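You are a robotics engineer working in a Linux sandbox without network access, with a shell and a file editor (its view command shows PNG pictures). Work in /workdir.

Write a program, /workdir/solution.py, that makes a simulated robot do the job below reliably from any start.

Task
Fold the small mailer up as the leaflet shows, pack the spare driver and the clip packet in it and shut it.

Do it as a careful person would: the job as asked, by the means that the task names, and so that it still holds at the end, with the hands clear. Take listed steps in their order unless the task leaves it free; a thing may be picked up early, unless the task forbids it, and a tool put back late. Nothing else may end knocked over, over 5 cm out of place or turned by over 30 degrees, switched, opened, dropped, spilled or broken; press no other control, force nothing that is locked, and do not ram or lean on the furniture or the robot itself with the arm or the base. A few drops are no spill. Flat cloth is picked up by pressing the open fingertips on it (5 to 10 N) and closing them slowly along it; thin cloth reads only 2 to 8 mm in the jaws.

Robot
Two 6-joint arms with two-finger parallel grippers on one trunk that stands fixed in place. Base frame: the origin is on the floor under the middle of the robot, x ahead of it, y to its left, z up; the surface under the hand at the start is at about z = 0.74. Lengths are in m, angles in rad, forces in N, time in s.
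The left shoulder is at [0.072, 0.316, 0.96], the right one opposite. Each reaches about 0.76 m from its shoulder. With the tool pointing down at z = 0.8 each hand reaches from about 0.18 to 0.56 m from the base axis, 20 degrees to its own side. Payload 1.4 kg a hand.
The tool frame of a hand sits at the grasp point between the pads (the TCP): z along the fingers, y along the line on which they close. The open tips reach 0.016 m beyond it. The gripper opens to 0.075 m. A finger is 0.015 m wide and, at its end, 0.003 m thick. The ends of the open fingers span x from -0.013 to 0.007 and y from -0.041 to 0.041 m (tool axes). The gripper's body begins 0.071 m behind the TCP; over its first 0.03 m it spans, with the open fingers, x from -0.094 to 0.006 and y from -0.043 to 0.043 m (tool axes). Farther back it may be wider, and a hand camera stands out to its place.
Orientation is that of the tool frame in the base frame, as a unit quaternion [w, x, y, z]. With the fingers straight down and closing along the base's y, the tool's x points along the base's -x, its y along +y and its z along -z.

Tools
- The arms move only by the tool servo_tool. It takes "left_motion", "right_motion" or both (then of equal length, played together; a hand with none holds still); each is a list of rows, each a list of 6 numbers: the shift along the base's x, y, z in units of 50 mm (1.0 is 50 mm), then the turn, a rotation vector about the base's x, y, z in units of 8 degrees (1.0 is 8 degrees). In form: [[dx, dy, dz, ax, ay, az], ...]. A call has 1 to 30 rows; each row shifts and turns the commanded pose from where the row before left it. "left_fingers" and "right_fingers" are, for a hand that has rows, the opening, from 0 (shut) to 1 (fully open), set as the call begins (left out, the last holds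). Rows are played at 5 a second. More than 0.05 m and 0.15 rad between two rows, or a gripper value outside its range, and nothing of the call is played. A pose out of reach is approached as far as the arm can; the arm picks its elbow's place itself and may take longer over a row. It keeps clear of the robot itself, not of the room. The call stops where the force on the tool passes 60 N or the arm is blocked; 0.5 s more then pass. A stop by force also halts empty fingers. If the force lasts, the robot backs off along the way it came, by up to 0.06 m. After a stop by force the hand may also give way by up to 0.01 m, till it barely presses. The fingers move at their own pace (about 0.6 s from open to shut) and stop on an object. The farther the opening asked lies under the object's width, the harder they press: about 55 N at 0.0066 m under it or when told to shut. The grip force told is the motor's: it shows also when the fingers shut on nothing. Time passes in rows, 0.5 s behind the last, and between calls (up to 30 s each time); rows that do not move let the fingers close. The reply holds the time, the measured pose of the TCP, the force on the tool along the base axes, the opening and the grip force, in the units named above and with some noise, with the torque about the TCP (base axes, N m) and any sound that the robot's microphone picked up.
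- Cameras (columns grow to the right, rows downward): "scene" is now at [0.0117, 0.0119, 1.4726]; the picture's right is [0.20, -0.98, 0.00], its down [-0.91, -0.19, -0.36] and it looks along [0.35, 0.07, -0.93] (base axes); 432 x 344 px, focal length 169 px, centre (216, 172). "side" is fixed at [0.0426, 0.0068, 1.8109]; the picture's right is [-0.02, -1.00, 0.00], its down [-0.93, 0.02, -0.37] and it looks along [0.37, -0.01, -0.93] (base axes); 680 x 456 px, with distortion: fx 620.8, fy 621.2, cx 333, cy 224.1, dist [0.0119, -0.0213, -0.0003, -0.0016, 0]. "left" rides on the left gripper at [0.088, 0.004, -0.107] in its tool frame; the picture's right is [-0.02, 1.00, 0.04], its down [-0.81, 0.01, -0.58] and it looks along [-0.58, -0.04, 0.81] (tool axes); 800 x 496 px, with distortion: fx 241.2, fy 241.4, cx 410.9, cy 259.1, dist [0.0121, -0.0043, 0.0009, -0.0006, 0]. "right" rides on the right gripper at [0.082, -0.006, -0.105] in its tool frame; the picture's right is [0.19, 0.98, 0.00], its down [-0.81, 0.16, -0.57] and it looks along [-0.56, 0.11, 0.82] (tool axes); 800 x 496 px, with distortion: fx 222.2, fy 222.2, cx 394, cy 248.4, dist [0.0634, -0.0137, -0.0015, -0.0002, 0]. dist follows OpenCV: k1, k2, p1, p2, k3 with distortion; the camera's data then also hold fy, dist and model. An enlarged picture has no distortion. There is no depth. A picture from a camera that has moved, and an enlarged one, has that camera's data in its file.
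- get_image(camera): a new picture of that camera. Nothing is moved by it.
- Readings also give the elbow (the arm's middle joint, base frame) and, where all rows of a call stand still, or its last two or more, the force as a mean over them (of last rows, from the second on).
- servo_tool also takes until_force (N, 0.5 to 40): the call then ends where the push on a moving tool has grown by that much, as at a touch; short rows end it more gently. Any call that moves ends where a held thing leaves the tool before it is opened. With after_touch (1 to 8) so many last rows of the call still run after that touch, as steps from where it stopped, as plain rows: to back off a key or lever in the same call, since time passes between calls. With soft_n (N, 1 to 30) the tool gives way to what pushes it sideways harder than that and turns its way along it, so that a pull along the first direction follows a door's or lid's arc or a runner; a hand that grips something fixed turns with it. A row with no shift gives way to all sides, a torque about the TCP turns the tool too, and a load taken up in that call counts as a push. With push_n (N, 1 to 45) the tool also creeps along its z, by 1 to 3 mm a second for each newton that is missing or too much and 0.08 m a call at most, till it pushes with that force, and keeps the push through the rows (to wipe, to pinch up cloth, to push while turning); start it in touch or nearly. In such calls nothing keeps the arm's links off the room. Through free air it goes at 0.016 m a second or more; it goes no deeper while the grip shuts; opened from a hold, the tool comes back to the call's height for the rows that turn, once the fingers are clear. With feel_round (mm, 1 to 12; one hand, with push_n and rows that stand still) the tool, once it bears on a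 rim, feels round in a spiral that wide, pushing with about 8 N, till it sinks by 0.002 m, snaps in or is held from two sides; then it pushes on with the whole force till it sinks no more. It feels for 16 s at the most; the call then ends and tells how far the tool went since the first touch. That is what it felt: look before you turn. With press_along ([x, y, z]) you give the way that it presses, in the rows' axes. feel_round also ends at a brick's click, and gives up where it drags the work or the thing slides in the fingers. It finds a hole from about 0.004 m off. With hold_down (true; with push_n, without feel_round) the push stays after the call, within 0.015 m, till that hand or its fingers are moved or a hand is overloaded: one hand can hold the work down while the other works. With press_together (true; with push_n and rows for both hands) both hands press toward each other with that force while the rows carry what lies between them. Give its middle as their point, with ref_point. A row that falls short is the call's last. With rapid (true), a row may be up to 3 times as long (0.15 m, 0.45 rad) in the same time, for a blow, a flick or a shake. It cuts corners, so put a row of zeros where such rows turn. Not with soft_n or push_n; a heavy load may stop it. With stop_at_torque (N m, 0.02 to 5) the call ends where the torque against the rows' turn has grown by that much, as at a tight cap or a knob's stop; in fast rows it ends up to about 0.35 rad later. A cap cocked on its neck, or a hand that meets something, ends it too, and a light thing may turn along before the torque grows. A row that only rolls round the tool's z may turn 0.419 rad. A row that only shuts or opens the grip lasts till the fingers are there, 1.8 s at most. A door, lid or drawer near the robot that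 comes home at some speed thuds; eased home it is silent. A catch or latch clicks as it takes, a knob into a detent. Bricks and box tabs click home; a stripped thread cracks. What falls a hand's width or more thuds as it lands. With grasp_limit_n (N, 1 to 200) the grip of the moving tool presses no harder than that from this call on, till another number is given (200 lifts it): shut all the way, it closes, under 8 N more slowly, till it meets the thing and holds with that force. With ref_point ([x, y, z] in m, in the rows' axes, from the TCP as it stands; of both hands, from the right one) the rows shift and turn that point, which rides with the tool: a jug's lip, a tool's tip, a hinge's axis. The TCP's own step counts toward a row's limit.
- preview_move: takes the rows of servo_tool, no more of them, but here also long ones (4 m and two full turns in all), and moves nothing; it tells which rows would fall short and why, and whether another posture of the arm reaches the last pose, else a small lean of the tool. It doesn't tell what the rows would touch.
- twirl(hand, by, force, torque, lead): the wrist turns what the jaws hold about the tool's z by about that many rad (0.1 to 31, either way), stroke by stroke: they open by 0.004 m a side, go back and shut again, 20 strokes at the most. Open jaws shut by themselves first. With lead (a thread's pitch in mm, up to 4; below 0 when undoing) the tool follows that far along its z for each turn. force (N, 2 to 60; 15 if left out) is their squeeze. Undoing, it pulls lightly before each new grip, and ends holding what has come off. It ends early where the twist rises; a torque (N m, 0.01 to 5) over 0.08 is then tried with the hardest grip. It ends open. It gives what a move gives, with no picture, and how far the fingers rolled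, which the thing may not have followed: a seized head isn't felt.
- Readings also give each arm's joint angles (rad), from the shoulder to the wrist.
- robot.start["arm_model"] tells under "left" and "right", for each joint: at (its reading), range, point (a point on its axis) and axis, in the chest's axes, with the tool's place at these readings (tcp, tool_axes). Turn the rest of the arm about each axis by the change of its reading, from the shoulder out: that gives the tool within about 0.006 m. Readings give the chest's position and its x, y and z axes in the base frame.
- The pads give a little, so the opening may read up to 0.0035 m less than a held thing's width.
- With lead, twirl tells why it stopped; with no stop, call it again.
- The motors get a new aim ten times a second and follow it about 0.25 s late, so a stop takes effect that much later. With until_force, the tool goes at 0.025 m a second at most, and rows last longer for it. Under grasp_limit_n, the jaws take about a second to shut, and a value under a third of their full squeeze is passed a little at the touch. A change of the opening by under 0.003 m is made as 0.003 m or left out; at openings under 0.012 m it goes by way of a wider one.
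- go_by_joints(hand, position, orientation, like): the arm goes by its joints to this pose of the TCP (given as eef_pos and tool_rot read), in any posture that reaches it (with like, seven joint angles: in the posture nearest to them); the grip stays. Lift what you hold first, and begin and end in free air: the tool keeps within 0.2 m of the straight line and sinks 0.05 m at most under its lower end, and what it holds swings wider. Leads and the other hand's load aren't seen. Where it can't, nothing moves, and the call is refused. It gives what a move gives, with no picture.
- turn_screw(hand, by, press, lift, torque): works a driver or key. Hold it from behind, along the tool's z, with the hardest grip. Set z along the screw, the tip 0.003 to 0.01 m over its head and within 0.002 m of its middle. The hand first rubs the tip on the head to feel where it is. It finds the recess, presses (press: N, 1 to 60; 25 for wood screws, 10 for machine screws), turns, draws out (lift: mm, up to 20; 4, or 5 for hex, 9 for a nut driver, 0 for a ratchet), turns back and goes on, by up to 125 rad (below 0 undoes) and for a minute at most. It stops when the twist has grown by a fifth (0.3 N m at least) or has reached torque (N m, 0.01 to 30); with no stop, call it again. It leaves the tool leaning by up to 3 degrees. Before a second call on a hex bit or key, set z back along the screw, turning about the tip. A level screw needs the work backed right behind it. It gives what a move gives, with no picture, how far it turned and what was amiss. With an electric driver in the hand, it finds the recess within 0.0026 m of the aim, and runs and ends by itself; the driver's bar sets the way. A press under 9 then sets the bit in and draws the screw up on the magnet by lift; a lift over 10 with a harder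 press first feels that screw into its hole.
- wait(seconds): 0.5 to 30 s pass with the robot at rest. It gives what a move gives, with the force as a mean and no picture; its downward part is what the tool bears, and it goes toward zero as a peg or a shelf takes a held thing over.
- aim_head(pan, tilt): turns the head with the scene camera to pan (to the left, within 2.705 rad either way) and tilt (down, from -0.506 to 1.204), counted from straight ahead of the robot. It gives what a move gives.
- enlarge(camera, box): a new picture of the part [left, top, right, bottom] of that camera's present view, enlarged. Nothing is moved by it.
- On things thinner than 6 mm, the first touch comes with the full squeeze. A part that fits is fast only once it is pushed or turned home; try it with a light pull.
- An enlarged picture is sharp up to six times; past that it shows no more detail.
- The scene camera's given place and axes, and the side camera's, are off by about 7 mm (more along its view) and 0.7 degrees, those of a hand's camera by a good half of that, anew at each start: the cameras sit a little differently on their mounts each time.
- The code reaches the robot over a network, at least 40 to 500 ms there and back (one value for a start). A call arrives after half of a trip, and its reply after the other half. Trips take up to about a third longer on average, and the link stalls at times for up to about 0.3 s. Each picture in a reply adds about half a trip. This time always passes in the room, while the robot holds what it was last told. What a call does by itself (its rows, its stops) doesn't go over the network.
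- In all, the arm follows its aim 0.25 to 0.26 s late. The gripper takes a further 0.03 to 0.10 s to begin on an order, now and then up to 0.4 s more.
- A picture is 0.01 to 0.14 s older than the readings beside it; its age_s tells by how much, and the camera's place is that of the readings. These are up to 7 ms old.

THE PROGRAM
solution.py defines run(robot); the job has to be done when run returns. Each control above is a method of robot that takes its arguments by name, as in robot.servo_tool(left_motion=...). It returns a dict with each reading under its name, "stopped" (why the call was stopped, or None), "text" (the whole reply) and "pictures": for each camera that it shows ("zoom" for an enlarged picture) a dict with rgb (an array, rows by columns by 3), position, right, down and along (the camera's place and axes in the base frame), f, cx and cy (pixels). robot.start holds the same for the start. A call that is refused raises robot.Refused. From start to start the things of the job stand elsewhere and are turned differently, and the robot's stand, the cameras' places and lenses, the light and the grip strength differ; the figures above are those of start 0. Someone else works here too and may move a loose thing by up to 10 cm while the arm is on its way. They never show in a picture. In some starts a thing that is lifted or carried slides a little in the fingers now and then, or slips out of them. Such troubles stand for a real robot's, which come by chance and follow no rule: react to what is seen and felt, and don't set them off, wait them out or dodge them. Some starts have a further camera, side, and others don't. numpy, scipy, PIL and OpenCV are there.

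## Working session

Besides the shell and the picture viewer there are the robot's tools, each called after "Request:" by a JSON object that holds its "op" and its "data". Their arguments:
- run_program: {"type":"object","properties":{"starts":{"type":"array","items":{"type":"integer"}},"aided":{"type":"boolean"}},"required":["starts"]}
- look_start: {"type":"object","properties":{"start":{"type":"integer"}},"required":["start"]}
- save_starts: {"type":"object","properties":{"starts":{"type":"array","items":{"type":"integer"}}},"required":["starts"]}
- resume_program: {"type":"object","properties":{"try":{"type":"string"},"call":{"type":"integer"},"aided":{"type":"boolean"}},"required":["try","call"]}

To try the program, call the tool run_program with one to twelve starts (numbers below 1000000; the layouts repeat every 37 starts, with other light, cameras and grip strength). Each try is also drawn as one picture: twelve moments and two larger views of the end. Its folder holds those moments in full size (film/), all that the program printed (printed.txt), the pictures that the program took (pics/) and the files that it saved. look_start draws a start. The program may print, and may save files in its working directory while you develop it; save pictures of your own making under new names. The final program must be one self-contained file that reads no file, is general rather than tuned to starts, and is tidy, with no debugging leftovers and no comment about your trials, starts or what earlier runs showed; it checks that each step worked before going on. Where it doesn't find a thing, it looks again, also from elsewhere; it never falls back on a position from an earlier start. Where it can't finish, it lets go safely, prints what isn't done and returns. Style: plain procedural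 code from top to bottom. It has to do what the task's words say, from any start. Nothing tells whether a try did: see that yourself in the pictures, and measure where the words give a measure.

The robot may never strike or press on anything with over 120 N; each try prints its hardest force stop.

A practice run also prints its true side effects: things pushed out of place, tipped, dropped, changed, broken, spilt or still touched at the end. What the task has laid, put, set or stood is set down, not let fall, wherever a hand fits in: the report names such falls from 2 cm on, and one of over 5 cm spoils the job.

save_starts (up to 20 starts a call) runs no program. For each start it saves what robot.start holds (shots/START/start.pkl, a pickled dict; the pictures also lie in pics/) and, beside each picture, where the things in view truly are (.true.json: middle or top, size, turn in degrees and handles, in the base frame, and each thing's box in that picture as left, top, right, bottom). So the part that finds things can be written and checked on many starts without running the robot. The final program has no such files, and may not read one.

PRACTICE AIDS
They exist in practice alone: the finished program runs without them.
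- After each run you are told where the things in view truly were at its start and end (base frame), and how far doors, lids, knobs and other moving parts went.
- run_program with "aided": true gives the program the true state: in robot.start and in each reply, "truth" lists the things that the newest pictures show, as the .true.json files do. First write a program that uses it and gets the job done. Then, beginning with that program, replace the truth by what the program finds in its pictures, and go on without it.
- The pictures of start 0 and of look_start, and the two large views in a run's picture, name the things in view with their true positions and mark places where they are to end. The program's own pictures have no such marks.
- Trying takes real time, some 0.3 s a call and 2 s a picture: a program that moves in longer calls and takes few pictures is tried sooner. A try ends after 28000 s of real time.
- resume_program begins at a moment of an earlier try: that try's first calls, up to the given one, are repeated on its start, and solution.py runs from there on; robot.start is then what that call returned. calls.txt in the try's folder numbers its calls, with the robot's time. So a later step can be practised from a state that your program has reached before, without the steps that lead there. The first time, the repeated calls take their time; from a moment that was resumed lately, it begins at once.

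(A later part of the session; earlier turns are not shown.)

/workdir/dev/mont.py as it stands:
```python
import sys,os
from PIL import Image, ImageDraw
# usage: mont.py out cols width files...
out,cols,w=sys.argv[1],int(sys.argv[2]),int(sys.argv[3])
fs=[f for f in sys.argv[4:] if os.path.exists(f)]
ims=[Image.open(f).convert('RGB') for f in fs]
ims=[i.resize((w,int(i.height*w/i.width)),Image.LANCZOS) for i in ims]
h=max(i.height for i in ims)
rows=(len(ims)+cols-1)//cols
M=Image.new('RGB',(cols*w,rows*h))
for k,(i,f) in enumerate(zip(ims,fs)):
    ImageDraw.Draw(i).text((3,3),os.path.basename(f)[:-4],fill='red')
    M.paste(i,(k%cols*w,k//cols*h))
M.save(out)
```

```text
truly, at the start (base frame, m): small mailer middle [0.394, -0.126, 0.742], turned -129.0 degrees; spare driver middle [0.479, 0.165, 0.749], turned 175.0 degrees; small mailer inside top [0.397, -0.128, 0.743], turned -129.0 degrees; clip packet middle [0.327, -0.348, 0.748], turned -76.0 degrees; small mailer front wall middle [0.332, -0.075, 0.742], turned to 0.0 degrees (shut 90.0, open 0.0); small mailer right inner wall middle [0.279, -0.266, 0.742], turned to -0.0 degrees (shut 90.0, open 0.0); small mailer right wall top middle [0.299, -0.242, 0.742], turned to -0.0 degrees (shut 90.0, open 0.0); small mailer left front ear middle [0.4, 0.007, 0.742], turned to -0.0 degrees (shut 90.0, open 0.0); small mailer right outer wall middle [0.319, -0.217, 0.742], turned to -0.0 degrees (shut 90.0, open 0.0); small mailer right back ear middle [0.387, -0.259, 0.742], turned to 0.0 degrees (shut 90.0, open 0.0); small mailer right front ear middle [0.264, -0.159, 0.742], turned to -0.0 degrees (shut 90.0, open 0.0); small mailer right lid wing middle [0.455, -0.303, 0.742], turned to 0.0 degrees (shut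 90.0, open 0.0); small mailer left outer wall middle [0.468, -0.035, 0.742], turned to -0.0 degrees (shut 90.0, open 0.0); small mailer back wall middle [0.456, -0.177, 0.742], turned to -0.0 degrees (shut 90.0, open 0.0); small mailer left wall top middle [0.489, -0.01, 0.742], turned to -0.0 degrees (shut 90.0, open 0.0); small mailer left inner wall middle [0.509, 0.014, 0.742], turned to -0.0 degrees (shut 90.0, open 0.0)
truly, at the end (base frame, m): small mailer middle [0.415, 0.007, 0.742], turned -92.0 degrees; spare driver middle [0.426, 0.002, 0.752], turned -92.0 degrees; small mailer inside top [0.419, 0.007, 0.743], turned -92.0 degrees; clip packet middle [0.426, 0.006, 0.768], turned -91.0 degrees; small mailer left wall top middle [0.418, 0.092, 0.8], turned to 87.6 degrees (shut 90.0, open 0.0); small mailer right wall top middle [0.412, -0.078, 0.8], turned to 84.1 degrees (shut 90.0, open 0.0); small mailer left front ear middle [0.389, 0.093, 0.77], turned to 89.4 degrees (shut 90.0, open 0.0); small mailer left outer wall middle [0.418, 0.096, 0.771], turned to 89.5 degrees (shut 90.0, open 0.0); small mailer right front ear middle [0.383, -0.077, 0.77], turned to 89.4 degrees (shut 90.0, open 0.0); small mailer right outer wall middle [0.412, -0.081, 0.771], turned to 89.5 degrees (shut 90.0, open 0.0); small mailer left inner wall middle [0.418, 0.088, 0.772], turned to 91.7 degrees (shut 90.0, open 0.0); small mailer left lid wing middle [0.419, 0.084, 0.777], turned to 89.0 degrees (shut 90.0, open 0.0); small mailer right inner wall middle [0.412, -0.074, 0.772], turned to 95.1 degrees (shut 90.0, open 0.0); small mailer right back ear middle [0.441, -0.079, 0.769], turned to 89.5 degrees (shut 90.0, open 0.0); small mailer left back ear middle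 [0.447, 0.091, 0.769], turned to 89.5 degrees (shut 90.0, open 0.0); small mailer lid middle [0.416, 0.007, 0.798], turned to 91.5 degrees (shut 90.0, open 0.0)
truly, parts that move: small mailer front wall turns from 90 (shut) to 0 (open) degrees: 0 at the start, 0 to 155 on the way, 89.3 at the end; small mailer right inner wall turns from 90 (shut) to 0 (open) degrees: -0 at the start, -0.3 to 111.3 on the way, 95.1 at the end; small mailer right wall top turns from 90 (shut) to 0 (open) degrees: -0 at the start, -0 to 98.8 on the way, 84.1 at the end; small mailer left front ear turns from 90 (shut) to 0 (open) degrees: -0 at the start, -53.3 to 156 on the way, 89.4 at the end; small mailer right outer wall turns from 90 (shut) to 0 (open) degrees: -0 at the start, -0.1 to 90.5 on the way, 89.5 at the end; small mailer right back ear turns from 90 (shut) to 0 (open) degrees: 0 at the start, -31.1 to 151.8 on the way, 89.5 at the end; small mailer right front ear turns from 90 (shut) to 0 (open) degrees: -0 at the start, -59 to 154 on the way, 89.4 at the end; small mailer right lid wing turns from 90 (shut) to 0 (open) degrees: 0 at the start, -0.9 to 172 on the way, 92.6 at the end
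```

```bash
cd /workdir; f=""; g=""; for s in $(seq 424 435); do echo -n "$s [$(head -c 200 runs/112_start$s/printed.txt)]: "; z=($(ls runs/112_start$s/pics/*_zoom.png | sort -V)); n=${#z[@]}; f="$f ${z[$((n-1))]}"; g="$g ${z[$((n-6))]}"; ls runs/112_start$s/pics | grep -E "\.png" | sort -V | awk -F'[_.]' '{printf "%d%s ", $1-p, ($2=="zoom"?"":substr($2,1,1)); p=$1}' | cut -d' ' -f18-; done; echo; for s in $(seq 412 423); do echo -n "$s: "; ls runs/109_start$s/pics | grep -E "\.png" | sort -V | awk -F'[_.]' '{printf "%d%s ", $1-p, ($2=="zoom"?"":substr($2,1,1)); p=$1}' | cut -d' ' -f18-46; done; python3 dev/mont.py v/a.png 4 360 $f; python3 dev/mont.py v/b.png 4 360 $g; cmp solution.py /tmp/final_c.py && echo same
```

```text
424 []: 1 2 3 1 2 1 1 2s 3r 19 2 1s 1 16s 1 15s 1 15s 1 15s 1 1s 1 1l 2l 2l 3l 2l 2l 3l 2l 2r 3r 2r 2r 2r 3r 2r 2r 2s 1 17 17 26 17 34 10 16 16 22 21 16 12 14 28 15 12 27 2 2l 18 2 2 2r 17 2 22 46 13 14 30 
425 []: 1 3 2 1 1 3 2s 3l 20 2 1s 1 17s 1 15s 1 16s 1 15s 1 14s 1 1s 1 1l 2l 2l 3l 2l 2l 2l 3l 2r 2r 3r 2r 2r 2r 3r 2r 2s 1 16 18 26 16 34 10 16 16 22 21 16 12 14 27 16 12 27 2 2l 17 2 2 2r 17 2 21 46 13 14 31 
426 []: 1 2 3 1 2 2s 2l 20 2 1s 1 16s 1 16s 1 1s 1 1l 2l 3l 2l 2l 3l 2l 2l 3r 2r 2r 3r 2r 2r 3r 2r 2s 1 17 18 26 17 33 10 16 16 22 22 16 12 18 28 16 11 28 2 2l 17 2 2 2r 16 3 20 46 13 14 31 
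427 []: 1 2 3 1 3 1 1 2s 3r 20 2 1s 1 16s 1 15s 1 1s 1 1l 2l 3l 2l 2l 3l 2l 2l 3r 2r 2r 3r 2r 2r 3r 2r 2s 1 17 18 27 17 32 10 16 16 22 22 16 12 14 26 15 12 27 3 2l 16 2 2 3r 16 2 22 46 13 14 30 
428 []: 1 2 3 1 3 2s 2l 21 2 1s 1 16s 1 1s 1 1l 2l 3l 2l 3l 2l 3l 2l 3r 2r 3r 2r 2r 3r 2r 2r 3s 1 17 18 27 17 33 10 17 16 22 22 16 12 14 27 16 12 25 2 2l 17 2 2 2r 17 2 22 46 13 14 31 
429 []: 1 2 3 1 2 1 1 2s 3r 18 2 1s 1 16s 1 16s 1 15s 1 15s 1 14s 1 1s 1 1l 2l 2l 3l 2l 2l 3l 2l 2r 3r 2r 2r 2r 3r 2r 2r 2s 1 17 17 26 17 32 10 16 16 22 22 16 12 18 25 16 12 25 1 10 25 2 2l 16 3 2 2r 16 2 22 45 14 13 30 
430 []: 1 2 3 1 2 2s 2l 20 2 1s 1 16s 1 15s 1 1s 1 1l 2l 3l 2l 2l 3l 2l 2l 3r 2r 2r 3r 2r 2r 3r 2r 2s 1 17 18 27 17 34 10 17 16 22 22 16 12 14 27 16 12 27 2 3l 16 2 2 2r 17 2 22 46 13 14 31 
431 []: 1 2 3 2 1 2s 2r 20 2 3s 2l 20 2 1s 1 15s 1 15s 1 1s 1 1l 2l 2l 3l 2l 2l 3l 2l 2r 3r 2r 2r 2r 3r 2r 2r 2s 1 17 18 27 16 33 10 16 16 22 22 16 12 14 27 16 12 27 2 2r 17 2 2 2l 17 2 22 45 14 13 31 
432 []: 1 2 3 1 1 2 1 3s 3r 20 2 1s 1 17s 1 15s 1 1s 1 1l 2l 3l 2l 2l 3l 2l 2l 3r 2r 2r 3r 2r 2r 3r 2r 2s 1 17 18 27 17 33 10 16 17 22 21 16 12 14 26 16 11 25 3 2r 16 2 2 2l 17 2 22 46 13 14 31 
433 []: 1 2 3 1 2 2s 3r 19 2 1s 1 17s 1 16s 1 15s 1 15s 1 1s 1 1l 2l 2l 3l 2l 2l 3l 2l 2r 3r 2r 2r 2r 3r 2r 2r 2s 1 17 17 26 17 32 10 16 16 22 22 16 12 18 28 16 11 25 2 3l 16 2 2 2r 17 2 21 45 14 13 29 
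434 []: 1 2 3 1 2 2s 3l 19 2 2s 2r 20 2 1s 1 16s 1 15s 1 15s 1 14s 1 1s 1 1l 2l 2l 3l 2l 2l 2l 3l 2r 2r 2r 3r 2r 2r 2r 3r 2s 1 17 17 26 16 33 10 16 16 22 21 16 12 18 28 15 12 25 2 2l 17 2 2 2r 17 2 22 45 13 14 29 
435 []: 1 2 3 1 2 2s 2l 20 2 2s 2r 20 2 1s 1 16s 1 15s 1 15s 1 1s 1 1l 2l 2l 3l 2l 2l 2l 3l 2r 3r 2r 2r 2r 3r 2r 2r 2s 1 17 17 27 17 32 10 16 16 22 22 16 12 14 25 16 11 26 2 2l 16 3 2 2r 16 2 22 46 13 14 29 

412: 1 2 3 1 3 2s 3l 20 2 2s 2r 20 2 1s 1 15s 1 15s 1 1s 1 1l 2l 2l 3l 2l 2l 3l 2l
413: 1 2 3 2 1 2s 2l 19 2 1s 1 16s 1 16s 1 15s 1 15s 1 15s 1 1s 1 1l 2l 2l 3l 2l 2l
414: 1 2 3 1 2 2s 2l 21 2 2s 7 2 2s 3r 18 2 1s 1 15s 1 15s 1 15s 1 1s 1 1l 2l 2l
415: 1 2 3 1 1 3 2s 3l 19 2 1s 1 17s 1 16s 1 15s 1 15s 1 1s 1 1l 2l 2l 3l 2l 2l 3l
416: 1 2 3 1 2 2s 2l 20 2 1s 1 16s 1 16s 1 15s 1 15s 1 1s 1 1l 2l 2l 3l 2l 2l 3l 2l
417: 1 2 3 2 1 3s 2l 20 2 1s 1 17s 1 16s 1 1s 1 1l 2l 3l 2l 2l 3l 2l 2l 3r 2r 2r 3r
418: 1 2 3 1 2 2s 3l 20 2 2s 3r 19 2 1s 1 16s 1 15s 1 1s 1 1l 2l 2l 3l 2l 2l 3l 2l
419: 1 2 3 1 1 3 2s 3l 20 3 1s 1 17s 1 16s 1 15s 1 15s 1 1s 1 1l 2l 2l 3l 2l 2l 3l
420: 1 2 3 1 2 2s 2l 20 2 1s 1 16s 1 16s 1 15s 1 1s 1 1l 2l 3l 2l 2l 3l 2l 2l 3r 2r
421: 1 2 3 1 2 2s 2l 19 2 1s 1 16s 1 16s 1 15s 1 1s 1 1l 2l 3l 2l 2l 3l 2l 2l 3r 2r
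422: 1 2 3 1 2 2s 2l 20 2 1s 1 16s 1 16s 1 1s 1 1l 2l 3l 2l 2l 3l 2l 2l 3r 2r 2r 3r
423: 1 2 3 1 1 2 1 3s 2r 21 2 2s 1 17s 1 16s 1 15s 1 1s 1 1l 2l 3l 2l 2l 3l 2l 2l
same
```

View /workdir/v/a.png

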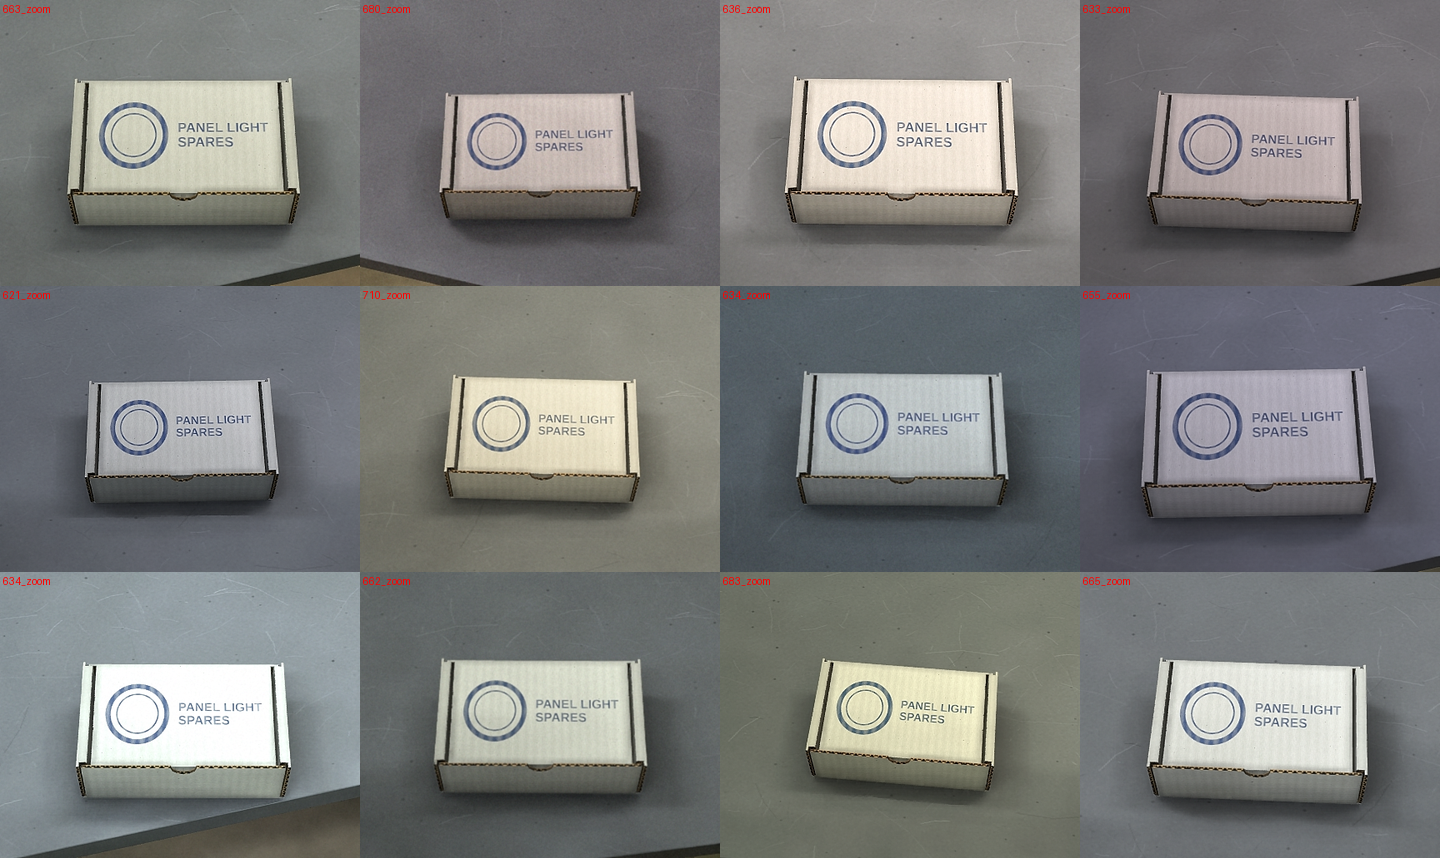

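View /workdir/v/b.png

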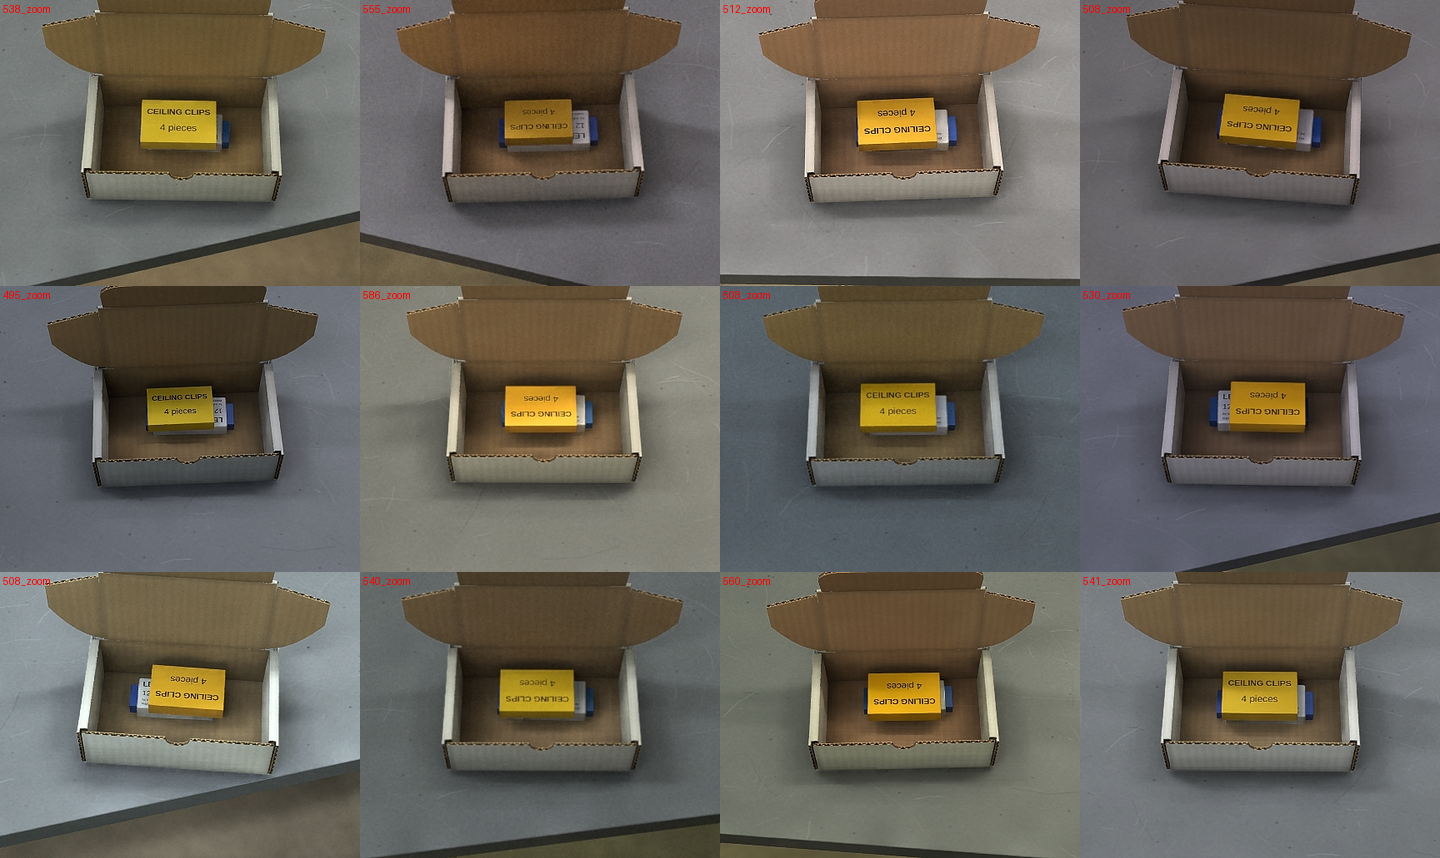

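```bash
cd /workdir && pick(){ z=($(ls $1/pics/*_zoom.png | sort -V)); n=${#z[@]}; shift; for k in "$@"; do echo ${z[$((n-k))]}; done; }; python3 dev/mont.py v/a.png 4 360 $(pick runs/112_start429 16 15 13 12) $(pick runs/109_start413 15 14 13 12) $(pick runs/109_start422 15 14 13 12) $(pick runs/109_start416 27 26 25 24)
```

```text
(no output)
```

View /workdir/v/a.png

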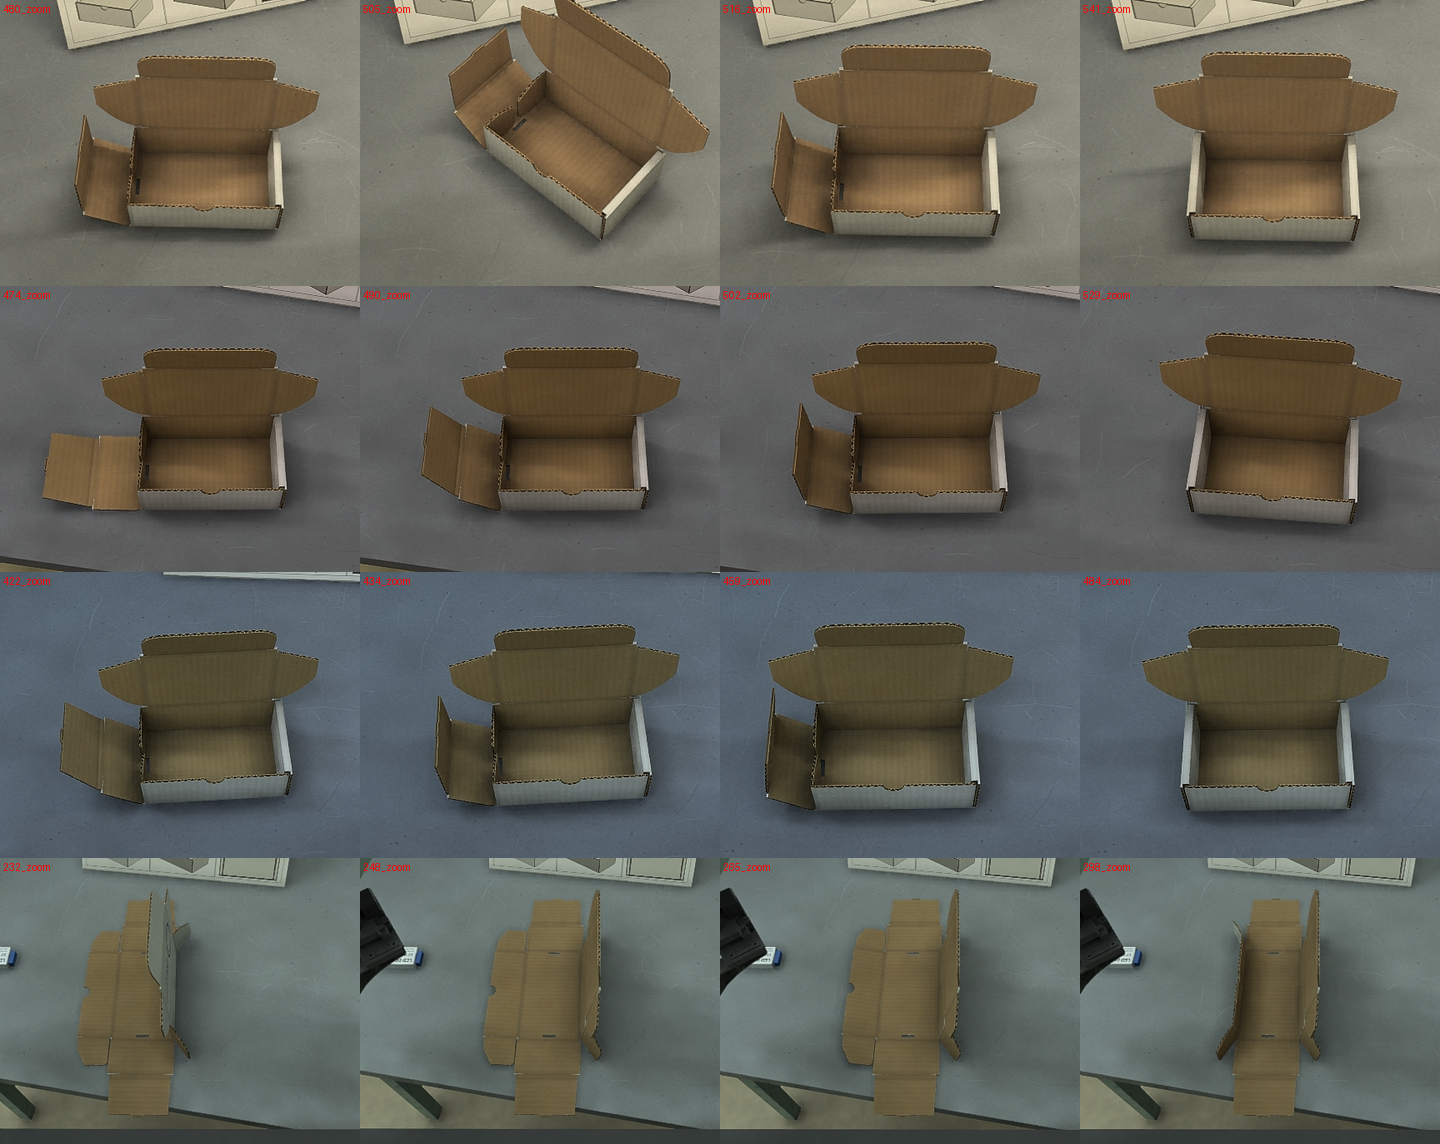

